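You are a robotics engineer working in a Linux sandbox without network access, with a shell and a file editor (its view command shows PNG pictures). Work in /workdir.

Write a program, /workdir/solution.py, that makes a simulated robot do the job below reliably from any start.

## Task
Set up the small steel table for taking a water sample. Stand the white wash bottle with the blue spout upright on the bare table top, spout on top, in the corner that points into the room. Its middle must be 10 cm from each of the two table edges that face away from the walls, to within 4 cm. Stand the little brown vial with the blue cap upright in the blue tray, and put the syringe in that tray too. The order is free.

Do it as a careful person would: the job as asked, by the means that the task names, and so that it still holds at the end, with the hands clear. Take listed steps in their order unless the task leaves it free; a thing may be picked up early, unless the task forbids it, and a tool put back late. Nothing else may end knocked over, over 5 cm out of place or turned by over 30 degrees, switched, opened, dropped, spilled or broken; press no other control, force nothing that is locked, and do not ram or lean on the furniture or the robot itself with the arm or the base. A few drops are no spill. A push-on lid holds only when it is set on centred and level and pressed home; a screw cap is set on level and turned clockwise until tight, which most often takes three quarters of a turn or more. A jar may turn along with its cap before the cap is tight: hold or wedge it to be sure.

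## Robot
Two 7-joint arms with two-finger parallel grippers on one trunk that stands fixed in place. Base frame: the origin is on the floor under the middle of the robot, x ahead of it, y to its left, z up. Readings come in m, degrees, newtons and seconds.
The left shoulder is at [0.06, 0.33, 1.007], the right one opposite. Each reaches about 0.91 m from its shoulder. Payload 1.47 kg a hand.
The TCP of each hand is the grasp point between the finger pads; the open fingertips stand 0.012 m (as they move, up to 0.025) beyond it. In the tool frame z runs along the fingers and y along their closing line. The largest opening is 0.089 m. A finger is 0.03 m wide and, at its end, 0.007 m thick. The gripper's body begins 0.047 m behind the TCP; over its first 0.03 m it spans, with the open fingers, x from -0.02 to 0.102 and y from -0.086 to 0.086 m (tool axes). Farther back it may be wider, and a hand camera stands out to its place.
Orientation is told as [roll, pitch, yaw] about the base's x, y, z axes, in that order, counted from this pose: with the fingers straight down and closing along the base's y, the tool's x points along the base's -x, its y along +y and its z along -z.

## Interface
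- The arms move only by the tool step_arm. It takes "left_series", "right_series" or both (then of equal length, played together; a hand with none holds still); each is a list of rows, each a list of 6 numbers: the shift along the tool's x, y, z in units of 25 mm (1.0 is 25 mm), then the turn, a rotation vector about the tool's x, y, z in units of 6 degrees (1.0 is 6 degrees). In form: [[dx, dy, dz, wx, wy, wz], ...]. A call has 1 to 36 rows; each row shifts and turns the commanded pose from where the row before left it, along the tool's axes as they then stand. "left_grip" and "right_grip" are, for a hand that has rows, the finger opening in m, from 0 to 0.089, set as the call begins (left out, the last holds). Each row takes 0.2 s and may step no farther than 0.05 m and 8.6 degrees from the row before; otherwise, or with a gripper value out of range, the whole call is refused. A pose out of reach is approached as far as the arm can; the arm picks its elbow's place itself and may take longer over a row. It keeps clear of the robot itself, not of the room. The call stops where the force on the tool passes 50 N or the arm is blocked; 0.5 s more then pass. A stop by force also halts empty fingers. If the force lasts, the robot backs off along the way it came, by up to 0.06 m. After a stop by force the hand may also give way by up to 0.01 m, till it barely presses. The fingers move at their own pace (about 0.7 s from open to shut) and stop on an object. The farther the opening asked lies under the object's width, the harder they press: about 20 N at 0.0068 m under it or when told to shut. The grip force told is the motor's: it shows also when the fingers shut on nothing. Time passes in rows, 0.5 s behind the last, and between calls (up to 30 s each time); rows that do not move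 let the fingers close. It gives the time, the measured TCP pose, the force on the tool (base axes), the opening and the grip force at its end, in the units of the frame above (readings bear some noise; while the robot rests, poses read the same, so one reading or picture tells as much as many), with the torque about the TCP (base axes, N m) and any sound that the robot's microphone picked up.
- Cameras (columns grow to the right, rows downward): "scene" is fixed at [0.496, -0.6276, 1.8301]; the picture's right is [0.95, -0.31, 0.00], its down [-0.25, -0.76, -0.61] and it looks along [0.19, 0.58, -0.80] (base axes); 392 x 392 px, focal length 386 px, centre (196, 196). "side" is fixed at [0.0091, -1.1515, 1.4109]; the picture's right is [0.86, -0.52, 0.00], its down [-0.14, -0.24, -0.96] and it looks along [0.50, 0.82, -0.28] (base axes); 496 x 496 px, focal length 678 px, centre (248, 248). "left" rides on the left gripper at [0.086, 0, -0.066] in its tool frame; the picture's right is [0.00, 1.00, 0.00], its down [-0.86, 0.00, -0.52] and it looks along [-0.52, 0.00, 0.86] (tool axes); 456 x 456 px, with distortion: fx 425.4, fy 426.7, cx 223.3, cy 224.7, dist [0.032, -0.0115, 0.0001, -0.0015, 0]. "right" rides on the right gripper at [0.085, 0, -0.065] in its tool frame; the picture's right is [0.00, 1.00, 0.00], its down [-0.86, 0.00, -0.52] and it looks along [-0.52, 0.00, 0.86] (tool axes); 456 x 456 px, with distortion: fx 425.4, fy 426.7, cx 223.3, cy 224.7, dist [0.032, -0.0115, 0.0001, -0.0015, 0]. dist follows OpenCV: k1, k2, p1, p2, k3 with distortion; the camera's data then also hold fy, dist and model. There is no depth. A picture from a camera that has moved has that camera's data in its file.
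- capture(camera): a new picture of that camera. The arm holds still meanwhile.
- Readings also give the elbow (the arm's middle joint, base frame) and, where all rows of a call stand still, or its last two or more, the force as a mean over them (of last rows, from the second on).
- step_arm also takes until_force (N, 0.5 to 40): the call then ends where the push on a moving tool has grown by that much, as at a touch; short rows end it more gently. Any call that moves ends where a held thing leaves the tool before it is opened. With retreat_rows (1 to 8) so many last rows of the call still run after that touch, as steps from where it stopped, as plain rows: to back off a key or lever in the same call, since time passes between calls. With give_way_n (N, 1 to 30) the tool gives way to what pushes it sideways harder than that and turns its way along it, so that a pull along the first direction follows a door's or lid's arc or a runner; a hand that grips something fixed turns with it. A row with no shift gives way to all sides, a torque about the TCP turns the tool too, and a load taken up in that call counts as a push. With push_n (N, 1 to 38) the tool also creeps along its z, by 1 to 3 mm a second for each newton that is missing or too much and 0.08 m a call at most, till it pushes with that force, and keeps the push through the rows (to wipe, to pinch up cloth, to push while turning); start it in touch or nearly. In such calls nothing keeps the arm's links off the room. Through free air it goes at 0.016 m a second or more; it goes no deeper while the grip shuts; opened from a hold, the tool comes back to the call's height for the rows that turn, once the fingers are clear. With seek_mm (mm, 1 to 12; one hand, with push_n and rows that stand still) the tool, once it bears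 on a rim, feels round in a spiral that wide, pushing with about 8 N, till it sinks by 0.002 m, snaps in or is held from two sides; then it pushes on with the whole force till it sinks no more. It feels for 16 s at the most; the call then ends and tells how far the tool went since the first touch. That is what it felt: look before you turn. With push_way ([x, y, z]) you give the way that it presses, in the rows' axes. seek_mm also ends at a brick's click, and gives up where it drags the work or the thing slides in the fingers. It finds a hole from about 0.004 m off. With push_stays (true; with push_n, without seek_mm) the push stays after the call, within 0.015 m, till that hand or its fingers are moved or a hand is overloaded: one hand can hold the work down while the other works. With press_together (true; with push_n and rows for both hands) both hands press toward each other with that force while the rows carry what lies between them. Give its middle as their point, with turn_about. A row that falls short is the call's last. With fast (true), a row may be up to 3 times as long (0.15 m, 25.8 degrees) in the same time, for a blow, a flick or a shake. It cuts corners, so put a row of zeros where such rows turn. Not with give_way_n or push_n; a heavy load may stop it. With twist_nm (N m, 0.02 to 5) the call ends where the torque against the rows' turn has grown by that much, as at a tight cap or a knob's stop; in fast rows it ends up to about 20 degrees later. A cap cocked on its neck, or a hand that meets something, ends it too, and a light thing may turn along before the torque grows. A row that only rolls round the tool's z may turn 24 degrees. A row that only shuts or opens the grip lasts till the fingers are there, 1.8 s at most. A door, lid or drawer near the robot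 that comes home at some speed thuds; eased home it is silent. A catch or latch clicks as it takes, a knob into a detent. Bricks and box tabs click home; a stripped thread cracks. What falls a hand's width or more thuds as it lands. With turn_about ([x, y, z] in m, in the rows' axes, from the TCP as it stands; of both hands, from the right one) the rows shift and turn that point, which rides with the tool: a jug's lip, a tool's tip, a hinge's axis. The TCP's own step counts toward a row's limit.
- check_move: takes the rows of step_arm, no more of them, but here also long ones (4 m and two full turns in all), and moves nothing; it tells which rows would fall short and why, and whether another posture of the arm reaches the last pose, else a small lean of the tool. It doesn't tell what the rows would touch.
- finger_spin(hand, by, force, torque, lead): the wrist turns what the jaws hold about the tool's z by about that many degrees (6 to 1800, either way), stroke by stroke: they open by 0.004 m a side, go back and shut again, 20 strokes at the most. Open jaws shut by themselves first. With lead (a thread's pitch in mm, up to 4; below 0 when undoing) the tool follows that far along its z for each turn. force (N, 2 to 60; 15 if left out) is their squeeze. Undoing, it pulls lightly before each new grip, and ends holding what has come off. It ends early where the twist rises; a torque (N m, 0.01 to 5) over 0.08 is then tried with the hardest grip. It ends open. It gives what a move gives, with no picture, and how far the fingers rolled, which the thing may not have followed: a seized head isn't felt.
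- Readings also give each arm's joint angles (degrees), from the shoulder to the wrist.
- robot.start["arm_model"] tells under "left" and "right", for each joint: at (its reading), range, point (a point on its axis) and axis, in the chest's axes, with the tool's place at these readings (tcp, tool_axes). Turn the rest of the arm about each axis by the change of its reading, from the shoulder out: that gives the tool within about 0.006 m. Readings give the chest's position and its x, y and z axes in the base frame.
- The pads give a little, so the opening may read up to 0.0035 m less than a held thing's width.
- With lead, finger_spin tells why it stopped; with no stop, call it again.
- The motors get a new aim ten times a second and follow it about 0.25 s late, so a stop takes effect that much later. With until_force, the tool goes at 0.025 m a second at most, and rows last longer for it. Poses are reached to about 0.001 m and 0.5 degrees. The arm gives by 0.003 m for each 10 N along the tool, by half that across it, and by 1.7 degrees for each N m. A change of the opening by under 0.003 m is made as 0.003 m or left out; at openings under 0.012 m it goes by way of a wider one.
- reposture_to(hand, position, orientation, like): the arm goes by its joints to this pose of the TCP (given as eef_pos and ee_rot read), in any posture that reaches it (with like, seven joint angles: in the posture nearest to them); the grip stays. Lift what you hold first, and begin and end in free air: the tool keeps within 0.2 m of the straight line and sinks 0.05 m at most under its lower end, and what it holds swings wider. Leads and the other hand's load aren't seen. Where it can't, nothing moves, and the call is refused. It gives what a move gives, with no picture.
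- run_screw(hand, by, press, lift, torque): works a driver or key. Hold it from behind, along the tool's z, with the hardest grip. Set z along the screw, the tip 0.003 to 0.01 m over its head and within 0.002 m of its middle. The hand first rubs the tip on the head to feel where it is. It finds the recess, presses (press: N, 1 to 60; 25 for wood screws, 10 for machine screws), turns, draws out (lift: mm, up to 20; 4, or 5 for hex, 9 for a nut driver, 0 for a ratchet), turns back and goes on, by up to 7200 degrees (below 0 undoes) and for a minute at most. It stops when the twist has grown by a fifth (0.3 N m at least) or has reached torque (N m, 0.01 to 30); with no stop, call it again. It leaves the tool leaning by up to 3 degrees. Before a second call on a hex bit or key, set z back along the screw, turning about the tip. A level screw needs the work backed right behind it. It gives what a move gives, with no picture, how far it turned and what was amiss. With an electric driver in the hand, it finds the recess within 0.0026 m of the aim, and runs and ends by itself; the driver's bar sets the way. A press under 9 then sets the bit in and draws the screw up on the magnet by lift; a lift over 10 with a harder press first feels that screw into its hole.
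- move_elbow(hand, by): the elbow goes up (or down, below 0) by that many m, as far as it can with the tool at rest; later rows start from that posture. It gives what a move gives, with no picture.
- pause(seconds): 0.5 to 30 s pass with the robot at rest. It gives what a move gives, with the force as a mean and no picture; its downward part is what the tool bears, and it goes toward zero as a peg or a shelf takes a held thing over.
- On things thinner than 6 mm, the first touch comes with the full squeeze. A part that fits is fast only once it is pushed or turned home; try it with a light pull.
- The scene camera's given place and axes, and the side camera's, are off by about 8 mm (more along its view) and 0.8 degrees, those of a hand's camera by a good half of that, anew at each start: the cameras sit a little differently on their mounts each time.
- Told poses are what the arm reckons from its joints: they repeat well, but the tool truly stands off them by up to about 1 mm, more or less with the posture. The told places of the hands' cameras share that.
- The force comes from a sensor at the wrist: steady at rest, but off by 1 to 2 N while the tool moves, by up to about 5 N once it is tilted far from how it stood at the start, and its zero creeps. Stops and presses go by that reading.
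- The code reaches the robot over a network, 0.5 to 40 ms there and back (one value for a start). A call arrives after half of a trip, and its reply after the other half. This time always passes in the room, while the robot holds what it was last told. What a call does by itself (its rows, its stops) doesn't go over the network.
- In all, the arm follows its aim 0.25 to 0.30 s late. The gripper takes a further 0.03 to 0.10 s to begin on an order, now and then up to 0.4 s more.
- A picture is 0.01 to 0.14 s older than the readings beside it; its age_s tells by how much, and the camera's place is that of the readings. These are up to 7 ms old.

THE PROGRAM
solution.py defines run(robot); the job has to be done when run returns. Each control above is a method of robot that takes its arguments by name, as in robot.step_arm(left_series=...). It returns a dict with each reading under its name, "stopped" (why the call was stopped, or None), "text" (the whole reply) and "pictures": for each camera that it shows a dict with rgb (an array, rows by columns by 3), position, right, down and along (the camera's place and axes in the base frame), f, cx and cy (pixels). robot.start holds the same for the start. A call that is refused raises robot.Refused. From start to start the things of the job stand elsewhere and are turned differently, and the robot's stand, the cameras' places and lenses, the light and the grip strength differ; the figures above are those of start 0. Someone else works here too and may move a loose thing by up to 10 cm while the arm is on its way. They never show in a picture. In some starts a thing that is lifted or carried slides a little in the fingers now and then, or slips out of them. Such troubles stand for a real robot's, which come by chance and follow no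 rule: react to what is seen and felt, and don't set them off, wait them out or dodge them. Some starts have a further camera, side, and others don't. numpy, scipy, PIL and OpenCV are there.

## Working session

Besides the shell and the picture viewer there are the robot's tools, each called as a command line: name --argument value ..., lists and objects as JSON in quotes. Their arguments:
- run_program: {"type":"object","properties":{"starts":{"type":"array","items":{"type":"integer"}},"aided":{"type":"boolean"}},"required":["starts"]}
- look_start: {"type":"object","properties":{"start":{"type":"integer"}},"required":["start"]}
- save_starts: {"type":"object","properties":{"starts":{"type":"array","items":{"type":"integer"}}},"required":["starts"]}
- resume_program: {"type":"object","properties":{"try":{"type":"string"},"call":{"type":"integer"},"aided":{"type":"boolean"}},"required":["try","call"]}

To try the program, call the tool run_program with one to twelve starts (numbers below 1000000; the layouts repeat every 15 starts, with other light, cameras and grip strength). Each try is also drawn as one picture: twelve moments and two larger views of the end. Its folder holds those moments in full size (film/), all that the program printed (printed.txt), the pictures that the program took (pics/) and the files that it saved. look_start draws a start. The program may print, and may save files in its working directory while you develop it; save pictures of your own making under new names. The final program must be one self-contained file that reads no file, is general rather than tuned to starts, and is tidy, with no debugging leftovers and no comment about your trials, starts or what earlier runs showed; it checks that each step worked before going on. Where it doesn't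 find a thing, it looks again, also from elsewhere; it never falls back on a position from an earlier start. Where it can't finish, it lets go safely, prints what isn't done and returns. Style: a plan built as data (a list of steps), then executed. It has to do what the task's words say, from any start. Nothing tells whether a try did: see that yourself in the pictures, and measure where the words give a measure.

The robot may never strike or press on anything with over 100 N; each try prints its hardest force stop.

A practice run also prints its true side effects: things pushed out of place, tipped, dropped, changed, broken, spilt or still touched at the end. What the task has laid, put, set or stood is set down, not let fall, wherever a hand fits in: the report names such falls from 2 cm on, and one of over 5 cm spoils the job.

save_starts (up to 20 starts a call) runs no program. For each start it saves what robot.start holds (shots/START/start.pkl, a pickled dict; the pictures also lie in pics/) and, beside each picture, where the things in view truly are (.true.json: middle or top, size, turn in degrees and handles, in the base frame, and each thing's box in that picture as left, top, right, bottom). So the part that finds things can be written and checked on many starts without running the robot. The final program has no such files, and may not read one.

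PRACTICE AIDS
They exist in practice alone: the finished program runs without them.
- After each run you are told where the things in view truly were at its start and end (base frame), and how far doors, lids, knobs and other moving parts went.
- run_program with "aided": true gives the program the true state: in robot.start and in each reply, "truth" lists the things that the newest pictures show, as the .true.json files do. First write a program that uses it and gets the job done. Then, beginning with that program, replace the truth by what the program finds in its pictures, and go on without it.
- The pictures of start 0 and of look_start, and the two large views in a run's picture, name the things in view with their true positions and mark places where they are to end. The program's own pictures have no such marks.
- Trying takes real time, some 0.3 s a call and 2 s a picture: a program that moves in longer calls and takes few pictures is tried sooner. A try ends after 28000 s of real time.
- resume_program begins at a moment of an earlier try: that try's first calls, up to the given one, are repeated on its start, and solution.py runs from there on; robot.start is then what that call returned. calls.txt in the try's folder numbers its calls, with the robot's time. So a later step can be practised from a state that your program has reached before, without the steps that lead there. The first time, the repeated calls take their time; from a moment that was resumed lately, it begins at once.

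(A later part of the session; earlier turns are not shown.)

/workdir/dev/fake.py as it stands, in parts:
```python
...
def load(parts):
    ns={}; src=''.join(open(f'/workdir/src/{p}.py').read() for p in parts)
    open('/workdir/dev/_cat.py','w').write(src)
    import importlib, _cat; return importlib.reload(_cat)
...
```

```bash
cd /workdir && cat src/e_plan.py src/f_body.py
```

```text
# ------------------------------------------------------------------------------------------------
# Planning
# ------------------------------------------------------------------------------------------------

COMFORT = 0.025                             # more room than this earns nothing
TRAVEL_HEIGHTS = (0.30, 0.38, 0.48)         # of the empty hand over the table
CARRY_HEIGHTS = (0.015, 0.05, 0.09, 0.11, 0.16, 0.26)       # of the foot of a carried thing
ELBOWS = (0.0, 40.0, -40.0, 75.0, -75.0)
LOOK_BACK = 0.07                            # the hand looks at a thing from this far before its grasp

# grasp: the tool's pose in the thing's frame; opening: of the fingers on the way in and out.
Hold = namedtuple("Hold", "hand name grasp width opening elbow")
Transfer = namedtuple("Transfer", "hold goal cost")
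# Spots on which a thing may be set down, what each costs, and whether it is to stand there.
Target = namedtuple("Target", "spots costs upright")


def other_hand(hand):
    return HANDS[hand == "left"]


def crampedness(room):
    return 2.0 * np.clip(1 - room / COMFORT, 0, None) ** 2


def backed_off(tool, distance=LOOK_BACK):
    """The tool drawn back, half-way between straight up and along its fingers."""
    way = Z - tool[..., :3, 2]
    return shift(distance * way / length(way)[..., None]) @ tool


def stays_clear(room):
    """Whether a move keeps its margins, or at least gets no closer than it begins."""
    return room.min() >= min(room[0] - 0.001, 0)


class Planner:
    """Finds moves that are in reach and clear of everything.

    A route is a list of legs; a leg is a row of tool poses, or of postures for a move by the joints.
    """

    def __init__(self, body, world):
        self.body, self.world = body, world

    def room_to_other_arm(self, hand, centres, radii):
        other = other_hand(hand)
        links, link_radii = self.body.arms[other].link_balls(self.body.joints(other)[None])
        others = np.r_[links[0], apply(self.body.tool(other), [(0.02, 0, -0.04), (0.02, 0, -0.11), (0, 0, -0.2)])]
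        gaps = cdist(centres.reshape(-1, 3), others) - np.r_[link_radii, 0.1, 0.1, 0.08] - 0.01
        return (gaps.min(1).reshape(centres.shape[:-1]) - radii).min(-1)

    def arm_room(self, hand, postures, solids):
        centres, radii = self.body.arms[hand].link_balls(postures)
        return np.minimum(clearance(centres, radii, solids), self.room_to_other_arm(hand, centres, radii))

    def hand_room(self, hand, tools, opening, solids):
        balls = hand_balls(opening)
        centres = apply(tools, balls[:, :3])
        return np.minimum(clearance(centres, balls[:, 3], solids),
                          self.room_to_other_arm(hand, centres[..., ::5, :], balls[::5, 3]))

    @staticmethod
    def load_room(name, poses, solids):
        balls = SHAPES[name].balls
        return clearance(apply(poses, balls[:, :3]), balls[:, 3], solids)

    def rehearse(self, hand, joints, route, opening, solids, hold=None):
        """The posture in which a route ends, or None if it is out of reach or touches anything."""
        arm = self.body.arms[hand]
        postures = np.array(joints)[None]
        for leg in route:
            more = leg if leg.ndim == 2 else arm.follow(postures[-1], leg)
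            if more is None:
                return None
            postures = np.r_[postures, more]
        tools, surfaces = arm.frames(postures)[0], self.world.surfaces()
        rooms = [self.hand_room(hand, tools, opening, solids), self.hand_room(hand, tools, opening, surfaces) + 0.001,
                 self.arm_room(hand, postures, solids + surfaces)]
        if hold:
            rooms.append(self.load_room(hold.name, tools @ np.linalg.inv(hold.grasp), solids))
        return postures[-1] if all(map(stays_clear, rooms)) else None

    # The empty hand

    def raised(self, hand, tool, height):
        """The tool lifted to a height over the table, and drawn in as far as the reach needs it."""
        arm = self.body.arms[hand]
        tool = shift(max(place(self.world.table)[2] + height - place(tool)[2], 0) * Z) @ tool
        inward = turn(Z, heading(arm.shoulder - place(tool)))[:3, 0]
        options = shift(np.arange(0, 0.4, 0.01)[:, None] * inward) @ tool
        return options[np.argmax(arm.stretch(options) < 0.632)]

    def travel(self, hand, target, opening, solids, elbow=0.0):
        """A route up, across above everything on the table, and down to a pose; also its last posture."""
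        arm, start, joints = self.body.arms[hand], self.body.tool(hand), self.body.joints(hand)
        for height, tucked in product(TRAVEL_HEIGHTS, (False, True)):
            above = self.raised(hand, target, height)
            rise = line(start, self.raised(hand, start, height))
            risen = arm.follow(joints, rise)
            (arrived,), (good,) = arm.solve(above[None], elbow)
            if risen is None or not good:
                continue
            stops = [risen[-1], arrived]
            if tucked:
                stops.insert(1, (risen[-1] + arrived) / 2 + [0, -25, 0, 10, 0, 15, 0])
            across = [np.linspace(a, b, int(np.abs(b - a).max() / 2.5) + 2)[1:] for a, b in zip(stops, stops[1:])]
            tools = arm.frames(np.concatenate(across))[0]
            if not stays_clear(self.hand_room(hand, tools, opening, [AIRSPACE.at(self.world.table, 0.005)])):
                continue
            route = [rise, *across, line(above, target)]
            end = self.rehearse(hand, joints, route, opening, solids)
            if end is not None:
                return route, end
        raise NoWay(f"the {hand} hand has no clear way")

    def best_travel(self, hand, targets, costs, solids):
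        """The route for the open hand to the cheapest of the targets that can be reached, and its cost."""
        arm = self.body.arms[hand]
        near = arm.stretch(targets) < WRIST_REACH - 0.01
        if near.any():
            targets, costs = targets[near], costs[near]
            postures, good = arm.solve(targets)
            room = np.minimum(self.arm_room(hand, postures, solids), self.hand_room(hand, targets, WIDE_OPEN, solids))
            costs = np.where(good & (room > 0), costs + arm.awkwardness(postures) + crampedness(room / 2), np.inf)
            for i in np.argsort(costs)[:min(np.isfinite(costs).sum(), 10)]:
                try:
                    return self.travel(hand, targets[i], WIDE_OPEN, solids)[0], costs[i]
                except NoWay:
                    pass
        return None, np.inf

    def rest_route(self, hand, solids):
        """A route to a pose high by the shoulder, away from the walls and from the other arm's work."""
        arm = self.body.arms[hand]
        bearing, out, up = grid(span(-90, 90, 10), (0.24, 0.3), (0.3, 0.38)).T
        targets = shift(arm.shoulder) @ turn(Z, bearing) @ shift(np.c_[out, 0 * out, up]) @ tool_turn(0, 10)
        other = self.body.arms[other_hand(hand)].shoulder
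        lanes = np.concatenate([np.linspace(other, spot, 12) for spot in apply(self.world.table, POSTS * 0.7)])
        aside = cdist(place(targets)[:, :2], lanes[:, :2]).min(1)
        free = clearance(place(targets)[:, None], 0.2, self.world.fixtures()) + 0.2
        costs = -6 * np.minimum(aside, 0.35) - 12 * np.minimum(free, 0.2) + 0.3 * (bearing / 90) ** 2
        return self.best_travel(hand, targets, costs, solids)[0]

    def view_route(self, hand, spot, distance, solids, slant=0.0, side=0.0):
        """A route to look at a spot, if possible so slanted from straight above and so far from the side."""
        arm = self.body.arms[hand]
        swivel, tilt, far = grid(span(-45, 45, 15), span(21, 81, 10), distance * np.array([1, 1.15, 1.3, 1.6])).T
        tools = tool_turn(heading(spot - arm.shoulder) + swivel, tilt)
        targets = shift(spot) @ tools @ shift(-CAMERA_PLACE - far[:, None] * CAMERA_WAY)
        costs = ((tilt - 31 - slant) / 25) ** 2 + 3 * (far / distance - 1) + ((swivel - side) / 40) ** 2
        return self.best_travel(hand, targets, costs, solids)

    # Taking and setting down

    def grasps(self, name):
        """Ways to take a thing, as (tool poses, width, opening, costs) for each of its grips."""
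        shape, pose = SHAPES[name], self.world.things[name]
        ground = self.world.ground([middle(name, pose)])[0]
        if is_upright(pose):
            around, tilt = grid(np.arange(0, 360, 15), span(-30, 80, 10)).T
            grips, costs = shape.standing_grips, ((tilt - 35) / 60) ** 2
        else:
            roll, pitch, flip = grid(span(-24, 24, 8), span(-60, 60, 10), (0, 1)).T
            around = heading(-pose[2, :3]) + roll + 180 * flip
            tilt = (90 + pitch) * (1 - 2 * flip)
            grips, costs = shape.lying_grips, (pitch / 50) ** 2 + (roll / 14) ** 2
        for (rank, grip), (slack, tight) in product(enumerate(grips), ((0.03, 0.0), (0.018, 0.4))):
            opening = min(grip.width + slack, WIDE_OPEN)
            tools = pose @ shift(grip.along * Z) @ tool_turn(around, tilt) @ shift(-0.007 * Z)
            # The fingers are drawn back till they clear the ground; their pads must still pass the axis.
            balls = np.concatenate([finger_balls(opening), finger_balls(grip.width)])
            lowest = (apply(tools, balls[:, :3])[..., 2] - balls[:, 3]).min(1)
            back = np.maximum(ground + 0.002 - lowest, 0) / np.maximum(-tools[:, 2, 2], 0.1)
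            tools = tools @ shift(-back[:, None] * Z)
            sine, cosine = np.abs(np.sin(np.radians(tilt))), np.abs(np.cos(np.radians(tilt)))
            good = (fingertip(grip.width) - 0.007 - back) * sine + 0.012 * cosine > 0.003
            yield tools[good], grip.width, opening, costs[good] + 0.1 * rank + tight

    def appraise(self, hand, tools, opening, solids):
        """The costs of hand poses at a thing, endless where they can't be taken or left, and the elbows."""
        arm = self.body.arms[hand]
        costs, elbows = np.full(len(tools), np.inf), np.zeros(len(tools))
        both = np.stack([tools, backed_off(tools)])
        keep = np.flatnonzero((arm.stretch(both).max(0) < WRIST_REACH - 0.003) & (tools[:, 2, 2] < 0.05))
        if len(keep):
            room = self.hand_room(hand, both[:, keep], opening, solids).min(0)
            clear = (room > 0) & (self.hand_room(hand, tools[keep], opening, self.world.surfaces()) > 0)
            keep, room = keep[clear], room[clear]
        for elbow in ELBOWS:
            if not len(keep):
                break
            postures, good = arm.solve(tools[keep], elbow)
            links = self.arm_room(hand, postures, solids + self.world.surfaces())
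            cost = arm.awkwardness(postures) + crampedness(np.minimum(room, links)) + (elbow / 90) ** 2
            better = good & (links > 0) & (cost < np.minimum(costs[keep], 8))
            costs[keep[better]], elbows[keep[better]] = cost[better], elbow
            if elbow == 0:
                hemmed_in = good & (links < COMFORT)
                keep, room = keep[hemmed_in], room[hemmed_in]
        return costs, elbows

    def holds(self, name, hand):
        """Workable holds on a thing, as (cost, hold), the cheapest first."""
        others, itself = self.world.obstacles(without=name), self.world.solids_of(name, 0.003)
        inverse = np.linalg.inv(self.world.things[name])
        found = []
        for tools, width, opening, costs in self.grasps(name):
            way_in = np.stack([backed_off(tools, back) for back in (0, 0.02, 0.045)])
            keep = self.hand_room(hand, way_in, opening, itself).min(0) > 0
            tools = tools[keep]
            palm_room = clearance(apply(tools, HAND_BALLS[:, :3]), HAND_BALLS[:, 3], itself)
            more, elbows = self.appraise(hand, tools, opening, others)
            found += [(cost, Hold(hand, name, inverse @ tool, width, opening, elbow))
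                      for cost, tool, elbow in zip(costs[keep] + more + crampedness(2 * palm_room), tools, elbows)
                      if np.isfinite(cost)]
        return sorted(found, key=lambda entry: entry[0])

    def goals(self, hold, target):
        """Workable poses in which to set a held thing down, as (cost, pose), the cheapest first."""
        name, arm = hold.name, self.body.arms[hold.hand]
        solids = self.world.obstacles(without=name)
        index, yaw = grid(range(len(target.spots)), np.arange(0, 360, 15)).T
        spots, costs = target.spots[index.astype(int)], target.costs[index.astype(int)]
        if target.upright:
            poses = standing(spots, yaw)
        else:
            now = self.world.things[name]
            poses = lying(name, spots, yaw) @ turn(Z, -heading(-now[2, :3]))
        tools = poses @ hold.grasp
        # The likeliest poses, with room around them and the fingers pointing away, are examined closely.
        outward = turn(Z, heading(place(tools) - arm.shoulder))
        guess = costs + 8 * (tools[:, :3, 2] * outward[:, :3, 1]).sum(-1) ** 2
        guess += crampedness(clearance(spots[:, None] + 0.04 * Z, 0.05, solids) / 2)
        guess -= 0.3 * (tools[:, :3, 0] * outward[:, :3, 0]).sum(-1)
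        keep = np.flatnonzero(arm.stretch(tools) < WRIST_REACH - 0.003)
        keep = keep[np.argsort(guess[keep])[:300]]
        room = self.load_room(name, poses[keep], solids)
        keep, room = keep[room > 0.004], room[room > 0.004]
        costs = costs[keep] + crampedness(room) + self.appraise(hold.hand, tools[keep], hold.opening, solids)[0]
        return [(costs[i], poses[keep[i]]) for i in np.argsort(costs) if np.isfinite(costs[i])]

    def lifted(self, hold, tools, height):
        """The tools raised or lowered till the foot of the held thing is at a height over the table."""
        balls = SHAPES[hold.name].balls
        foot = apply(tools @ np.linalg.inv(hold.grasp), balls[:, :3])[..., 2].min(-1)
        return shift((place(self.world.table)[2] + height - foot)[..., None] * Z) @ tools

    def keeps_over_table(self, name, poses):
        local = apply(np.linalg.inv(self.world.table), middle(name, poses))
        edge = (TABLE_HALF[:2] - np.abs(local[:, :2])).min(1)
        return edge.min() > min(edge[0], edge[-1], 0.06) - 0.005

    def crossings(self, hold, start, end):
        """Level paths on which the held thing and the hand pass everything, low and direct ones first."""
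        solids = self.world.obstacles(without=hold.name)
        ends = np.stack([start, end]) @ np.linalg.inv(hold.grasp)
        across = turn(Z, heading(place(end) - place(start)))[:3, 1]
        detours = [(0.5, 0.0)] + [(part, side * out) for out in (0.05, 0.1, 0.16) for side in (1, -1)
                                  for part in (0.5, 0.2, 0.8)]
        for wanted, height in product((0.01, 0.0), CARRY_HEIGHTS):
            first, last = self.lifted(hold, np.stack([start, end]), height)
            if place(last)[2] < place(end)[2] + 0.005:
                continue
            found = 0
            for part, out in detours:
                via = shift(out * across) @ blend(first, last, part)
                path = self.lifted(hold, np.concatenate([line(first, via), line(via, last)]), height)
                poses = path @ np.linalg.inv(hold.grasp)
                room = self.load_room(hold.name, poses, solids)
                if (self.keeps_over_table(hold.name, poses) and room.min() >= min(wanted, room[0], room[-1])
                        and stays_clear(self.hand_room(hold.hand, path, hold.width, solids))):
                    yield first, path
                    found += 1
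                    if found == 2:
                        break

    def carry(self, hold, start, joints, goal):
        """A route that lifts the held thing, takes it across and lowers it; also its last posture."""
        solids, end = self.world.obstacles(without=hold.name), goal @ hold.grasp
        for first, path in islice(self.crossings(hold, start, end), 8):
            route = [line(start, first), path, line(path[-1], end)]
            posture = self.rehearse(hold.hand, joints, route, hold.width, solids, hold)
            if posture is not None:
                return route, posture
        raise NoWay(f"the {hold.name} can't be carried there")

    def can_leave(self, hold, release, joints):
        away = backed_off(release)
        route = [line(release, away), line(away, self.raised(hold.hand, away, TRAVEL_HEIGHTS[0]))]
        solids = self.world.obstacles(without=hold.name)
        return self.rehearse(hold.hand, joints, route, hold.opening, solids) is not None

    def works(self, transfer):
        hold = transfer.hold
        grasp = self.world.things[hold.name] @ hold.grasp
        try:
            _, joints = self.travel(hold.hand, backed_off(grasp), hold.opening, self.world.obstacles(), hold.elbow)
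            joints = self.rehearse(hold.hand, joints, [line(backed_off(grasp), grasp)], hold.opening,
                                   self.world.obstacles(without=hold.name))
            if joints is None:
                return False
            _, joints = self.carry(hold, grasp, joints, transfer.goal)
        except NoWay:
            return False
        return self.can_leave(hold, transfer.goal @ hold.grasp, joints)

    def transfers(self, name, target, most_cost=np.inf):
        """Rehearsed ways to take a thing and set it down on the target, the best first."""
        options = []
        for hand in HANDS:
            # Holds that differ only by a turn about a standing thing's axis share their goals.
            kinds = {}
            for cost, hold in self.holds(name, hand):
                lean = hold.grasp[2, :3] if target.upright else hold.grasp[:3, :3]
                kinds.setdefault((lean.round(2) + 0.0).tobytes(), []).append((cost, hold))
            for alike in list(kinds.values())[:24]:
                like = alike[0][1]
                goals = self.goals(like, target)
                for (cost, hold), (goal_cost, goal) in product(alike[:3], goals[:1] + goals[5:30:12]):
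                    goal = goal @ turn(Z, heading(like.grasp[:3, 1]) - heading(hold.grasp[:3, 1]))
                    options.append(Transfer(hold, goal, cost + goal_cost))
        options = sorted((option for option in options if option.cost < most_cost), key=lambda option: option.cost)
        return filter(self.works, options[:10] + options[10:100:4])


# ------------------------------------------------------------------------------------------------
# Driving the robot
# ------------------------------------------------------------------------------------------------

ROW_SHIFT, ROW_TURN, MOST_ROWS = 0.025, 6.0, 36


class Body:
    """The robot's controls and its latest readings."""

    def __init__(self, robot):
        self.robot = robot
        self.readings = robot.start
        self.arms = {hand: Arm(hand, robot.start) for hand in HANDS}

    def tool(self, hand):
        pose = shift(self.readings[f"{hand}_eef_pos"])
        attitude = Rotation.from_euler("xyz", self.readings[f"{hand}_ee_rot"], degrees=True)
        pose[:3, :3] = attitude.as_matrix() * [-1, 1, -1]
        return pose

    def joints(self, hand):
        return np.array(self.readings[f"{hand}_joint angles"], float)

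    def opening(self, hand):
        return self.readings[f"{hand}_gripper_width"]

    def call(self, control, **arguments):
        try:
            self.readings = getattr(self.robot, control)(**arguments)
        except self.robot.Refused as refusal:
            raise Setback(f"a move was refused: {refusal}") from refusal

    def step(self, hand, rows, **options):
        """Runs rows, and tells why they were stopped, if they were."""
        self.call("step_arm", **{f"{hand}_series": np.round(rows, 5).tolist()}, **options)
        return self.readings["stopped"]

    def grip(self, hand, opening):
        self.step(hand, np.zeros((1, 6)), **{f"{hand}_grip": float(opening)})

    def follow(self, hand, path, pace=0.04, **options):
        """Moves along a path, by at most the pace (m) a row. Tells why it was stopped, if it was."""
        corners = np.concatenate([self.tool(hand)[None], path])
        effort = [max(length(place(b) - place(a)) / pace, length(turn_between(a, b)) / min(200 * pace + 2, 8), 1e-6)
                  for a, b in zip(corners, corners[1:])]
        done = np.r_[0, np.cumsum(effort)]
        speeds = np.ones(int(np.ceil(done[-1])) + (2 if done[-1] > 3 else 0))
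        if done[-1] > 3:
            speeds[[0, -1]], speeds[[1, -2]] = 1 / 3, 2 / 3
        marks = np.interp(np.cumsum(speeds) / speeds.sum() * done[-1], done, np.arange(len(done)))
        poses = [blend(corners[i], corners[i + 1], mark - i) for mark in marks for i in [min(int(mark), len(path) - 1)]]
        for batch in np.array_split(poses, -(-len(poses) // MOST_ROWS)):
            starts = np.concatenate([self.tool(hand)[None], batch[:-1]])
            rows = [np.r_[place(np.linalg.inv(a) @ b) / ROW_SHIFT, turn_between(a, b) / ROW_TURN]
                    for a, b in zip(starts, batch)]
            stopped = self.step(hand, rows, **options)
            if stopped:
                return stopped
        return None

    def swing(self, hand, postures):
        """Moves by the joints, in pieces short enough to keep to the rehearsed way."""
        pieces = int(np.ceil((np.abs(postures[-1] - self.joints(hand)) / [45, 45, 45, 45, 60, 60, 120]).max()))
        for piece in np.array_split(postures, np.clip(pieces, 1, len(postures))):
            tool = self.arms[hand].frames(piece[-1:])[0][0]
            attitude = Rotation.from_matrix(tool[:3, :3] * [-1, 1, -1]).as_euler("xyz", degrees=True)
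            self.call("reposture_to", hand=hand, position=place(tool).tolist(), orientation=attitude.tolist(),
                      like=piece[-1].tolist())
            if self.readings["stopped"]:
                break
        return self.readings["stopped"]

    def move(self, hand, route, pace=0.04, **options):
        """Follows a route and makes sure that the hand got to the end of each leg."""
        for leg in route:
            if leg.ndim == 2:
                end = self.arms[hand].frames(leg[-1:])[0][0]
                stopped = np.abs(leg[-1] - self.joints(hand)).max() > 1 and self.swing(hand, leg)
            else:
                end = leg[-1]
                stopped = not self.is_at(hand, end, 0.0015, 0.7) and self.follow(hand, leg, pace, **options)
            if stopped or not self.is_at(hand, end, 0.008, 3.0):
                raise Setback(f"the {hand} hand didn't get there: {stopped or 'it fell short'}")

    def is_at(self, hand, pose, within, within_turn):
        tool = self.tool(hand)
        return length(place(tool) - place(pose)) < within and length(turn_between(tool, pose)) < within_turn

    def picture(self, camera):
        return self.robot.capture(camera=camera)["pictures"][camera]
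```

```bash
cd /workdir && cat src/g_work.py src/h_worker.py dev/aided_sight.py dev/logtail.py dev/build.sh dev/fake.py dev/plantest.py dev/sight_t.py dev/calib.py dev/data.py dev/dbg.py dev/showlog.py
```

```text
# ------------------------------------------------------------------------------------------------
# Doing the job
# ------------------------------------------------------------------------------------------------

Step = namedtuple("Step", "name where upright words")

PLAN = [Step("syringe", "tray", False, "the syringe isn't in the tray"),
        Step("vial", "tray", True, "the vial doesn't stand in the tray"),
        Step("bottle", "corner", True, "the wash bottle doesn't stand in the free corner")]

EASY, BEARABLE = 2.5, 5.0       # costs of a transfer


def target_of(world, name, where, upright):
    if where == "tray":
        spots = apply(world.things["tray"], grid(span(-0.12, 0.12, 0.02), span(-0.07, 0.07, 0.0175), [TRAY_FLOOR]))
        return Target(spots, np.zeros(len(spots)), upright)
    if where == "corner":
        offsets = grid((-0.015, 0, 0.015), (-0.015, 0, 0.015), [0])
        return Target(apply(world.table, BOTTLE_SPOT + offsets), 60 * length(offsets), upright)
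    spots = apply(world.table, grid(span(-0.27, 0.27, 0.045), span(-0.2, 0.2, 0.04), [0]))
    spots = spots[~world.in_tray(spots, -0.02)]
    in_the_way = length(spots - apply(world.table, [BOTTLE_SPOT])) < 0.11
    return Target(spots, 2 * length(spots - middle(name, world.things[name])) + 1.0 * in_the_way, upright)


def is_done(world, step):
    pose = world.things.get(step.name)
    if pose is None or (step.upright and not is_upright(pose)):
        return False
    if step.where == "tray":
        return world.in_tray(apply(pose, [0 * Z, SHAPES[step.name].size * Z])).all()
    return np.abs(place(np.linalg.inv(world.table) @ pose) - BOTTLE_SPOT)[:2].max() < 0.025


def two_stage(planner, step, most_cost):
    """A transfer to a free spot on the table, from which the thing can be taken on to its place."""
    world = planner.world
    now = world.things[step.name]
    for upright in ([True, False] if step.upright and not is_upright(now) else [step.upright]):
        for first in islice(planner.transfers(step.name, target_of(world, step.name, "table", upright)), 4):
            world.things[step.name] = first.goal
            where = step.where if upright == step.upright else "table"
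            second = next(planner.transfers(step.name, target_of(world, step.name, where, step.upright), most_cost), None)
            world.things[step.name] = now
            if second:
                return first
    return None


def next_transfer(planner, steps):
    """The first step that is easy now, else the least hard one, else one by way of the table."""
    world = planner.world
    options = []
    for step in steps:
        transfer = next(planner.transfers(step.name, target_of(world, step.name, step.where, step.upright)), None)
        if transfer and transfer.cost < EASY:
            return step, step.where, transfer
        if transfer:
            options.append((step, step.where, transfer))
    options.sort(key=lambda option: option[2].cost)
    if options and options[0][2].cost < BEARABLE:
        return options[0]
    for step in steps:
        transfer = two_stage(planner, step, BEARABLE if options else np.inf)
        if transfer:
            return step, "table", transfer
    if options:
        return options[0]
    raise NoWay("nothing that is left to do can be reached safely")


class Worker:
    """Carries the plan out, step by step, and checks each one."""

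    def __init__(self, robot):
        self.body, self.world = Body(robot), World()
        self.planner = Planner(self.body, self.world)
        self.sight = Sight(self.body, self.world)

    def rest(self, hand):
        route = self.planner.rest_route(hand, self.world.obstacles())
        if route:
            self.body.move(hand, route)
        self.body.grip(hand, WIDE_OPEN)

    def survey(self):
        self.sight.find_table()
        for hand in HANDS:
            self.rest(hand)
        air = self.world.fixtures() + [AIRSPACE.at(self.world.table, 0.0)]
        self.sight.look("scene")
        for hand, xs in (("left", (-0.17,)), ("right", (0.17,))):
            for spot in apply(self.world.table, grid(xs, (-0.12, 0.14), [0])):
                route, _ = self.planner.view_route(hand, spot, 0.48, air)
                if route:
                    self.body.move(hand, route)
                    self.sight.look(hand)
            self.rest(hand)

    def take(self, hold):
        body, world, hand, name = self.body, self.world, hold.hand, hold.name
        planned = world.things[name]

        def check(tolerance):
            self.sight.look(hand, "scene")
            if length(middle(name, world.things[name]) - middle(name, planned)) > tolerance:
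                raise Setback(f"the {name} has been moved")

        body.grip(hand, hold.opening)
        route, _ = self.planner.travel(hand, backed_off(planned @ hold.grasp), hold.opening, world.obstacles(), hold.elbow)
        body.move(hand, route[:-1])
        check(0.015)
        body.move(hand, route[-1:], 0.03)
        check(0.015)
        planned = world.things[name]
        grasp = planned @ hold.grasp
        body.move(hand, [line(body.tool(hand), backed_off(grasp, 0.05))], 0.02)
        body.move(hand, [line(body.tool(hand), grasp)], 0.005, until_force=8.0)
        try:
            check(0.006)
            body.grip(hand, 0.0)
            if abs(body.opening(hand) - hold.width + 0.0015) > 0.004:
                raise Setback(f"the fingers didn't close on the {name}")
        except Setback:
            self.let_go(hold)
            raise

    def let_go(self, hold):
        body, hand = self.body, hold.hand
        body.grip(hand, hold.opening)
        body.move(hand, [line(body.tool(hand), backed_off(body.tool(hand)))], 0.015)

    def deliver(self, hold, goal):
        body, hand = self.body, hold.hand
        route, _ = self.planner.carry(hold, body.tool(hand), body.joints(hand), goal)
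        for leg in route[:2]:
            try:
                body.move(hand, [leg], 0.02)
            finally:
                self.sight.look(hand, "scene")
        end = route[2][-1]
        body.move(hand, [line(body.tool(hand), shift(0.015 * Z) @ end)], 0.015)
        body.follow(hand, line(body.tool(hand), shift(-0.008 * Z) @ end), 0.0015, until_force=3.0)
        print("   touch at", (place(body.tool(hand)) - place(end)).round(4))
        self.sight.look(hand)
        self.let_go(hold)
        self.sight.look(hand, "scene")

    def work(self, plan):
        self.survey()
        for _ in range(8):
            steps = [step for step in plan if not is_done(self.world, step)]
            if not steps:
                break
            step, where, transfer = next_transfer(self.planner, steps)
            hold = transfer.hold
            print("TRANSFER", step.name, where, hold.hand, round(transfer.cost, 2), "tilt",
                  np.degrees(np.arccos(-(self.world.things[step.name] @ hold.grasp)[2, 2])).round())
            try:
                self.take(hold)
                self.deliver(hold, transfer.goal)
            except Setback as setback:
                print("SETBACK", setback)
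                self.body.robot.pause(seconds=1.0)
                self.sight.look(hold.hand, "scene")
                self.let_go(hold)
                self.sight.look(hold.hand)
            self.rest(hold.hand)
            self.sight.look("scene")


NAMES={'wash bottle':'bottle','sample vial':'vial','filter syringe':'syringe','blue parts tray':'tray','safety glasses':'glasses'}
class Sight:
    def __init__(s,body,world): s.body,s.world=body,world; s.last={}
    def take(s,truth):
        W=s.world
        for t in truth:
            n=NAMES.get(t['name'])
            if not n: continue
            c=np.array(t.get('centre',t.get('top')),float); key=(c.round(3).tolist(),t['yaw'],t.get('tilt'))
            if s.last.get(n)!=key: print('      truth',n,*key,t.get('foot_top_z')); s.last[n]=key
            f=np.r_[c[:2],0.85]
            if n=='glasses': W.things[n]=standing(f,t['yaw']+180); continue
            if n=='tray': W.things[n]=standing(f,t['yaw']); continue
            f[2]=W.ground([c])[0]
            if n=='syringe' or t['tilt']>45: W.things[n]=lying(n,f,t['yaw'])
            else: W.things[n]=standing(f,t['yaw'])
    def find_table(s):
        T=s.body.robot.start['truth']
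        for cam in ['scene','side',None]:
            t=[t for t in T if t['name']=='service table']
            if t: s.world.table=standing(t[0]['top'],t[0]['yaw']+180); break
            b=[t for t in T if 'flush' in t['name']]
            if b: s.world.table=standing([b[0]['centre'][0]+0.352,b[0]['centre'][1]-0.455,0.85],-45); break
            T=s.body.robot.capture(camera=cam)['truth']
        s.take(s.body.robot.start['truth'])
    def look(s,*cams):
        for c in cams: s.take(s.body.robot.capture(camera=c)['truth'])
SHAPES['glasses']=Shape([box((-0.08,-0.08,0),(-0.06,0.06,0.045)),box((0.06,-0.08,0),(0.08,0.06,0.045)),box((-0.07,0.05,0),(0.07,0.085,0.045))])
def run(robot):
    Worker(robot).work(PLAN)

# ---- dev logging
import pickle as _pk, traceback as _tb, time as _tm
class _Spy:
    def __init__(s,r): s.r=r; s.start=r.start; s.Refused=r.Refused; s.log=[('start',None,r.start)]; s.n=0; s.state=r.start
    def __getattr__(s,name):
        def f(**kw):
            s.n+=1
            out=getattr(s.r,name)(**kw)
            if name=='capture':
                out=dict(out); out['state']={k:v for k,v in s.state.items() if k not in('pictures','truth','text','arm_model')}; out['call']=s.n
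                s.log.append((name,kw,out))
            elif name!='check_move':
                s.state=out
                h=kw.get('hand') or ('left' if 'left_series' in kw else 'right')
                s.log.append((name,{k:v for k,v in kw.items()},{k:v for k,v in out.items() if k not in ('pictures',)}))
                if name=='step_arm' and (h+'_grip' in kw or 'until_force' in kw) or out['stopped']:
                    print(f"    #{s.n} t{out['time']} {h} {({k:v for k,v in kw.items() if 'series' not in k and k not in ('like','position','orientation')})} w {out[h+'_gripper_width']} g {out[h+'_finger_force']} F {out[h+'_wrist_force']} {out['stopped'] or ''} {out.get('sound','')}")
            return out
        return f
_run=run
def run(robot):
    spy=_Spy(robot); t=_tm.time()
    try: _run(spy)
    except Exception: _tb.print_exc(file=__import__('sys').stdout)
    finally: _pk.dump(spy.log,open('log.pkl','wb'))
    print('\n'*400+'real',round(_tm.time()-t)) if False else print('real',round(_tm.time()-t))
#!/bin/bash
cd /workdir
case $1 in
aided) cat src/a_head.py src/b_models.py src/c_arm.py src/e_plan.py src/f_body.py src/g_work.py src/h_worker.py dev/aided_sight.py dev/logtail.py > solution.py;;
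dev) cat src/*.py dev/logtail.py > solution.py;;
final) cat src/*.py > solution.py;;
esac
python3 -m py_compile solution.py
"""kinematic stand-in for the robot, to test planning offline"""
import sys,pickle,time; sys.path.insert(0,'/workdir/dev')
import geo, numpy as np
from scipy.spatial.transform import Rotation
def load(parts):
    ns={}; src=''.join(open(f'/workdir/src/{p}.py').read() for p in parts)
    open('/workdir/dev/_cat.py','w').write(src)
    import importlib, _cat; return importlib.reload(_cat)
class Fake:
    class Refused(Exception): pass
    def __init__(s,M,start):
        s.M=M; s.start=pickle.load(open(f'/workdir/shots/{start}/start.pkl','rb')); s.r=dict(s.start); s.body=M.Body(s); s.rows=0
    def step_arm(s,**kw):
        M=s.M; s.body.readings=s.r; s.r=dict(s.r); s.r['stopped']=None
        for h in M.HANDS:
            if h+'_grip' in kw: s.r[h+'_gripper_width']=kw[h+'_grip']
            if h+'_series' not in kw: continue
            T=s.body.tool(h); q=s.body.joints(h)[None]; arm=s.body.arms[h]
            assert len(kw[h+'_series'])<=36
            for row in kw[h+'_series']:
                s.rows+=1
                assert np.linalg.norm(row[:3])<=2 and np.linalg.norm(row[3:])*6<=8.6,row
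                D=M.shift(np.array(row[:3])*0.025); D[:3,:3]=Rotation.from_rotvec(np.array(row[3:])*6,degrees=True).as_matrix()
                for P in M.blend(T,T@D,[0.5,1]):
                    for _ in range(3): q,e=arm.approach(q,P[None])
                T=T@D
            s.r[h+'_eef_pos']=T[:3,3].tolist(); s.r[h+'_ee_rot']=Rotation.from_matrix(T[:3,:3]*[-1,1,-1]).as_euler('xyz',degrees=True).tolist(); s.r[h+'_joint angles']=q[0].tolist()
        return s.r
    def reposture_to(s,hand,position,orientation,like):
        s.r=dict(s.r); s.r['stopped']=None; s.r[hand+'_eef_pos']=position; s.r[hand+'_ee_rot']=orientation; s.r[hand+'_joint angles']=like; return s.r
def true_world(M,s):
    T=geo.truth(s%15); c,u,v=geo.tframe(s%15); W=M.World(); W.table=M.standing(c,M.heading(u))
    f=lambda t:np.r_[t.get('centre',t.get('top'))[:2],0.85]
    for n,k in [('bottle','wash bottle'),('vial','sample vial'),('tray','blue parts tray')]: W.things[n]=M.standing(f(T[k]),T[k]['yaw'])
    W.things['syringe']=M.lying('syringe',f(T['filter syringe']),T['filter syringe']['yaw'])
    W.things['glasses']=W.table@M.shift([0.25,0.02,0])
    return W
from fake import *
M=load(['a_head','b_models','c_arm','e_plan','f_body','g_work'])
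np.set_printoptions(precision=3,suppress=True,linewidth=200)
def solve(B,W,P,verbose=True):
    def rest(h):
        r=P.rest_route(h,W.obstacles())
        if r is None: print('  no rest',h); return
        B.move(h,r)
    for h in M.HANDS: rest(h)
    print('  rest',[B.tool(h)[:3,3] for h in M.HANDS])
    for n in range(7):
        todo=[s for s in M.PLAN if not M.is_done(W,s)]
        if not todo: return True
        t=time.time()
        try: step,where,T=M.next_transfer(P,todo)
        except M.NoWay as e: print('   FAIL',e,[s.name for s in todo],round(time.time()-t,1)); return False
        name=step.name;H=T.hold; h=H.hand; g=W.things[name]@H.grasp; t=time.time()-t
        B.move(h,P.travel(h,M.backed_off(g),H.opening,W.obstacles(),H.elbow)[0]); B.move(h,[M.line(B.tool(h),g)]); q=B.joints(h)
        try: route,_=P.carry(H,B.tool(h),B.joints(h),T.goal)
        except M.NoWay: print('   carry failed'); B.move(h,[M.line(B.tool(h),M.backed_off(B.tool(h)))]); rest(h); continue
        B.move(h,route); q2=B.joints(h)
        W.things[name]=T.goal
        B.move(h,[M.line(B.tool(h),M.backed_off(B.tool(h)))])
        print(f'   {name:7} {where:6} {h[0]} c{T.cost:.1f} t{t:.0f} tilt {np.degrees(np.arccos(-g[2,2])):.0f} op {H.opening:.3f} el {H.elbow:.0f} lift {route[0][-1][2,3]-g[2,3]:.3f}',*q.round().astype(int),'|',*q2.round().astype(int))
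        rest(h)
if __name__=='__main__':
  for s in map(int,sys.argv[1:]):
    R=Fake(M,s); B=M.Body(R); W=true_world(M,s); P=M.Planner(B,W); print('start',s,end='')
    solve(B,W,P)
from calib import *
from fake import load
import time
M=load(['a_head','b_models','c_arm','d_sight','f_body'])
Mo=pickle.load(open('/workdir/dev/mounts.pkl','rb'))
def truth_world(k):
    s=int(k['run'].split('start')[1]); c,u,v=geo.tframe(s%15); W=M.World(); W.table=M.standing(c,M.heading(u)); T=k['truth']
    for n in ('tray','glasses','bottle','vial','syringe'):
        if n not in T: continue
        t=T[n]; c=np.array(t.get('centre',t.get('top')))
        if n=='tray': W.things[n]=M.standing(np.r_[c[:2],0.85],t['yaw'])
        elif n=='glasses': W.things[n]=M.standing(np.r_[c[:2],0.85],t['yaw']+180)
        elif n=='syringe' or t['tilt']>45: W.things[n]=M.lying(n,c-[0,0,M.SHAPES[n].girth],t['yaw'])
        else: W.things[n]=M.standing(c-[0,0,M.SHAPES[n].size/2],t['yaw'])@M.shift([-0.004*(n=='bottle'),0,0])
    return W
def own_balls(k):
    h=k['cam']; t,R=geo.tool(k['state'],h); b=M.finger_balls(k['state'][h+'_gripper_width']); return np.c_[b[:,:3]@R.T+t,b[:,3]]
def true_view(k): return M.View(corrected(k['pic'],Mo[k['run'],k['cam']]))
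def draw(im,V,n,pose,col=(0,0,255),z=1):
    o=M.LOOKS[n].outline(M.apply(np.linalg.inv(pose),[V.pose[:3,3]])); P=V.to_camera(M.apply(pose,o.points))
    for uv,s in zip(V.pixels(P),V.locate(P)[2]): cv2.circle(im,tuple(((np.clip(uv,-99,999)+0.5)*z).astype(int).tolist()),1,col if s else (0,255,255),-1)
def shown(V,size=380): return cv2.resize(np.clip(V.rgb[:,:,::-1]*140,0,255).astype(np.uint8),(size,size))
def err(n,a,b):
    if a is None: return 9,999
    d=np.linalg.norm((M.middle(n,a)-M.middle(n,b))[:2]); ax=0 if M.is_upright(b) else 2
    y=0 if n=='vial' and M.is_upright(b) else abs((M.heading(a[:3,ax])-M.heading(b[:3,ax])+180)%360-180)
    if n=='tray': y=min(y,180-y)
    return d+(M.is_upright(a)!=M.is_upright(b)),y
def spots(W,n):
    st=M.LOOKS[n].step; S=M.apply(W.table,M.grid(M.span(-0.35,0.35,st),M.span(-0.28,0.28,st),[0]))
    if n!='tray': S[:,2]=W.ground(S)
    return S
"""dev only: true camera mounts from the hole lattice with the true table pose"""
from data import *; import geo,cv2
from scipy.optimize import least_squares
from scipy.spatial.transform import Rotation as Rot
np.set_printoptions(precision=4,suppress=True,linewidth=200)
def corrected(p,x):
    R=np.stack([p['right'],p['down'],p['along']],1); q=dict(p)
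    q['position']=p['position']+R@x[:3]; R=R@Rot.from_rotvec(x[3:]).as_matrix()
    q['right'],q['down'],q['along']=R.T; return q
def holes(p):
    g=cv2.GaussianBlur(cv2.cvtColor(p['rgb'],cv2.COLOR_RGB2GRAY),(0,0),0.8); out=[]
    for t in range(50,230,8):
        cs,_=cv2.findContours((g>t).astype(np.uint8),cv2.RETR_LIST,cv2.CHAIN_APPROX_NONE)
        for c in cs:
            if len(c)<14: continue
            A=cv2.contourArea(c); (u,v),(a,b),_=cv2.fitEllipse(c)
            if A>15 and a*b>0 and abs(A/(np.pi*a*b/4)-1)<0.03 and cv2.contourArea(cv2.convexHull(c))<1.12*A:
                X=geo.onz(p,c[:,0].astype(float),0.85); r=np.linalg.norm(X-X.mean(0),axis=1)
                if 0.0075<r.mean()<0.0115 and r.std()<0.0008 and all(np.hypot(u-o[0],v-o[1])>4 for o in out): out.append((u,v))
    return np.array(out).reshape(-1,2)
def lattice(c,u,v,L):
    return np.array([c+a*u+b*v for a in np.linspace(-L[0],L[0],18) for b in np.linspace(-L[1],L[1],15)])
if __name__=='__main__':
  res={}
  for run in AIDED:
    s=int(run.split('start')[1]); c,u,v=geo.tframe(s%15); C=caps(run)
    for h in('left','right'):
        P=[k['pic'] for k in C if k['cam']==h]; H=[holes(p) for p in P]; P,H=zip(*[(p,x) for p,x in zip(P,H) if len(x)>5])
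        def f(x):
            G=lattice(c,u,v,x[6:8]); r=[]
            for p,uv in zip(P,H):
                X=geo.onz(corrected(p,x[:6]),uv,0.85); d=X[:,None]-G; r.append(d[np.arange(len(X)),(d**2).sum(-1).argmin(1),:2].ravel()/np.sqrt(max(len(uv)/30,1)))
            return np.r_[np.concatenate(r),x[:3]*0.05,x[3:6]*0.03,(x[6:]-[0.265,0.210])*3]
        best=None
        for k,t in enumerate([(0,0),(0.008,0),(-0.008,0),(0,0.008),(0,-0.008)]):
            o=least_squares(f,np.r_[t,0,0,0,0,0.265,0.210],loss='soft_l1',f_scale=0.001,x_scale=0.01,max_nfev=25)
            if best is None or o.cost<best.cost: best=o
            if np.median(abs(o.fun))<0.0005: break
        res[run,h]=best.x[:6]; print(run,h,len(P),(best.x[:3]*1000).round(1),np.degrees(best.x[3:6]).round(2),best.x[6:],(np.median(abs(best.fun))*1000).round(2),flush=True)
  pickle.dump(res,open('mounts.pkl','wb'))
import sys,pickle,glob,os,numpy as np
sys.path.insert(0,'/workdir/dev')
NAMES={'wash bottle':'bottle','sample vial':'vial','filter syringe':'syringe','blue parts tray':'tray','safety glasses':'glasses','service table':'table'}
def caps(run):
    L=pickle.load(open(f'/workdir/runs/{run}/log.pkl','rb')); out=[]; T={}
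    for name,kw,r in L:
        if name in('start','capture'):
            now={NAMES[t['name']]:t for t in r.get('truth',[]) if t['name'] in NAMES}; T={**T,**now}
            st=r if name=='start' else r['state']
            for c,p in r['pictures'].items(): out.append(dict(n=r.get('call',0),cam=c,pic=p,state=st,truth=T,now=now,run=run))
    return out
AIDED=['006_start0']+[f'007_start{i}' for i in range(1,13)]
from sight_t import *
for run in [AIDED[int(i)] for i in sys.argv[1:]]:
    C=[k for k in caps(run) if k['cam'] in('left','right')]; K=C[2:6]; Vs=[true_view(k) for k in K]; W=truth_world(K[-1]); line=run[4:]+' '
    for n in ('tray','bottle','glasses','syringe','vial'):
        for V,k in zip(Vs,K): V.hide(own_balls(k),[s for m in W.things if m!=n and m!='glasses' for s in W.solids_of(m,0)])
        t=time.time(); S=spots(W,n); pose,sc=M.search(n,Vs,S); t=time.time()-t; d,y=err(n,pose,W.things[n])
        far=S[np.linalg.norm(S[:,:2]-M.place(W.things[n]@M.LOOKS[n].parts[0].pose)[:2],axis=1)>0.035]; fp=M.search(n,Vs,far,lambda p:err(n,p,W.things[n])[0]>0.015)[1]
        line+=f'| {n[:3]} {sc:.2f}/{fp:.2f} {d*1000:.1f}mm {y:.0f}d {t:.1f}s '
    print(line,flush=True)
import sys,pickle,cv2,numpy as np
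sys.path.insert(0,'/workdir/dev')
from mont import mont
def caps(run):
    L=pickle.load(open(f'/workdir/runs/{run}/log.pkl','rb'))
    out=[]
    for name,kw,r in L:
        if name=='start':
            for c,p in r['pictures'].items(): out.append((0,c,p,r))
        elif name=='capture':
            for c,p in r['pictures'].items(): out.append((r['call'],c,p,r))
    return out
if __name__=='__main__':
    run=sys.argv[1]; sel=sys.argv[2] if len(sys.argv)>2 else 'left,right'
    lo,hi=(int(sys.argv[3]),int(sys.argv[4])) if len(sys.argv)>4 else (0,9999)
    ims=[]
    for n,c,p,r in caps(run):
        if c in sel and lo<=n<=hi:
            im=p['rgb'][:,:,::-1].copy(); cv2.putText(im,f'{n} {c}',(5,20),0,0.6,(0,0,255),2); ims.append(im)
    print(len(ims))
    cv2.imwrite('/workdir/dev/v.png',mont(ims[:16],4))
```

```bash
cd /workdir && cat dev/mont.py dev/geo.py | head -80; cd dev && python3 showlog.py 007_start3 left,right,scene 0 40; python3 -c "
import pickle,numpy as np
np.set_printoptions(precision=1,suppress=True)
M=pickle.load(open('mounts.pkl','rb'))
for k,v in M.items(): print(k,v[:3]*1000,np.degrees(v[3:]))
"
```

```text
import pickle, numpy as np, cv2, sys
def mont(ims, cols):
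    h=max(i.shape[0] for i in ims); w=max(i.shape[1] for i in ims)
    rows=(len(ims)+cols-1)//cols
    M=np.zeros((rows*h,cols*w,3),np.uint8)
    for k,i in enumerate(ims):
        M[k//cols*h:k//cols*h+i.shape[0],k%cols*w:k%cols*w+i.shape[1]]=i
    return M
if __name__=='__main__':
  for cam in ['scene','left','right','side']:
    ims=[]
    for s in range(15):
        d=pickle.load(open(f'shots/{s}/start.pkl','rb'))
        im=d['pictures'][cam]['rgb'][:,:,::-1].copy()
        cv2.putText(im,str(s),(5,20),0,0.7,(0,0,255),2)
        ims.append(im)
    cv2.imwrite(f'dev/m_{cam}.png',mont(ims,4))
import numpy as np, cv2, pickle, json, glob
from scipy.spatial.transform import Rotation as Rot
R0=np.diag([-1.,1,-1])
def proj(p,X):
    X=np.asarray(X,float); d=X-p['position']
    z=d@p['along']; x=d@p['right']/z; y=d@p['down']/z
    if 'dist' in p:
        k1,k2,p1,p2,k3=p['dist']; r=x*x+y*y; s=1+k1*r+k2*r*r+k3*r**3
        x,y=x*s+2*p1*x*y+p2*(r+2*x*x), y*s+p1*(r+2*y*y)+2*p2*x*y
    return np.stack([p['f']*x+p['cx'],p.get('fy',p['f'])*y+p['cy']],-1)
def ray(p,uv):
    K=np.array([[p['f'],0,p['cx']],[0,p.get('fy',p['f']),p['cy']],[0,0,1]])
    n=cv2.undistortPoints(np.array(uv,float).reshape(-1,1,2),K,np.array(p.get('dist',np.zeros(5)),float)).reshape(-1,2)
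    return n[:,:1]*p['right']+n[:,1:]*p['down']+p['along']
def onz(p,uv,z):
    r=ray(p,uv); return p['position']+r*((z-p['position'][2])/r[:,2:])
def plane(p,o,a,b,ar,br,res,grid=0.01,lab=2):
    A=np.arange(ar[0],ar[1],res); Bb=np.arange(br[1],br[0],-res)
    X=np.array(o)+A[None,:,None]*np.array(a)+Bb[:,None,None]*np.array(b)
    uv=proj(p,X).astype(np.float32)
    im=cv2.remap(p['rgb'][:,:,::-1].copy(),uv[...,0],uv[...,1],cv2.INTER_CUBIC)
    if grid:
        ov=im.copy()
        for k in range(int(np.ceil(ar[0]/grid)),int(ar[1]/grid)+1):
            x=int(round((k*grid-ar[0])/res)); cv2.line(ov,(x,0),(x,im.shape[0]),(0,0,255) if k%lab==0 else (0,255,255),1)
        for k in range(int(np.ceil(br[0]/grid)),int(br[1]/grid)+1):
            y=int(round((br[1]-k*grid)/res)); cv2.line(ov,(0,y),(im.shape[1],y),(0,0,255) if k%lab==0 else (0,255,255),1)
        im=cv2.addWeighted(im,0.7,ov,0.3,0)
        for k in range(int(np.ceil(ar[0]/grid)),int(ar[1]/grid)+1):
            if k%lab==0: cv2.putText(im,f'{k*grid*100:.0f}',(int((k*grid-ar[0])/res)+1,12),0,0.4,(0,0,255),1)
        for k in range(int(np.ceil(br[0]/grid)),int(br[1]/grid)+1):
            if k%lab==0: cv2.putText(im,f'{k*grid*100:.0f}',(1,int((br[1]-k*grid)/res)-1),0,0.4,(0,0,255),1)
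    return im
def tool(st,h): return np.array(st[h+'_eef_pos']), Rot.from_euler('xyz',st[h+'_ee_rot'],degrees=True).as_matrix()@R0
def pic(r): return list(r['pictures'].values())[0]
def truth(s):
    T={}
    for f in glob.glob(f'/workdir/shots/{s}/pics/*.true.json'):
        for t in json.load(open(f))['things']: T[t['name']]=t
    return T
def hcat(ims):
    h=max(i.shape[0] for i in ims)
    return np.hstack([np.pad(i,((0,h-i.shape[0]),(0,4),(0,0))) for i in ims])
TABLES={12:([0.785,0.007,0.85],135.)}
def tframe(s):
    T=truth(s)
    if 'service table' in T: c,y=T['service table']['top'],T['service table']['yaw']
    else: c,y=TABLES[s%15]
    a=np.radians(y+180); u=np.array([np.cos(a),np.sin(a),0]); v=np.array([-np.sin(a),np.cos(a),0])
    return np.array(c),u,v
18
('006_start0', 'left') [-0.2  5.1 -2.7] [ 0.5 -0.3  0.1]
('006_start0', 'right') [ -3.9  -2.1 -14.3] [-0.2  0.1  0.1]
('007_start1', 'left') [-0.7 -3.1  5.8] [ 0.1 -0.5  0.1]
('007_start1', 'right') [-6.2  3.8  1.3] [ 1.   0.3 -0.3]
('007_start2', 'left') [-0.1  3.8  1.8] [0.3 0.2 0.6]
('007_start2', 'right') [-0.1 -5.5 -1.1] [-0.3 -0.7  0.5]
('007_start3', 'left') [-4.8 -4.5 -8.4] [ 0.  -0.2 -0.5]
('007_start3', 'right') [-8.3 -4.  13.3] [-0.8  0.2  0.1]
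('007_start4', 'left') [-4.2  2.  -0.4] [ 0.2 -0.1 -0.7]
('007_start4', 'right') [-4.1  7.7 -2. ] [-0.2  0.4 -0.3]
('007_start5', 'left') [-5.4  7.7  4.5] [-0.1  0.6 -0.3]
('007_start5', 'right') [-6.5 -1.7 -1.5] [ 0.4  0.8 -0.2]
('007_start6', 'left') [ 5.7 -1.5 -5.3] [ 0.1 -0.2 -0.6]
('007_start6', 'right') [ 2.5 -4.  -4.3] [-0.6 -0.4  0.3]
('007_start7', 'left') [ 3.8  0.4 -4.3] [ 0.2 -0.  -0.3]
('007_start7', 'right') [-12.2  -4.4  -7.5] [-0.7  0.7  0.1]
('007_start8', 'left') [ 3.3 -0.2 -2.4] [-0.5  0.2 -0.4]
('007_start8', 'right') [3.4 5.8 6.2] [-0.3 -0.6  0.5]
('007_start9', 'left') [1.9 0.6 6.3] [-0.1  0.1 -0.1]
('007_start9', 'right') [-3.4 -1.5  0.6] [ 0.1 -0.2  0. ]
('007_start10', 'left') [2.4 3.1 1.4] [-0.3 -0.3  0.6]
('007_start10', 'right') [-0.5  4.5 17.4] [-0.3 -0.7  0.5]
('007_start11', 'left') [ 1.4  1.3 -1.4] [-0.4  0.   0.2]
('007_start11', 'right') [ 3.5 -1.7 -1. ] [-0.3  0.7  0.1]
('007_start12', 'left') [ 1.8 -4.9  5.7] [ 0.2  0.1 -0.3]
('007_start12', 'right') [ 0.6  4.9 -5.6] [ 0.4  0.2 -0.2]
```

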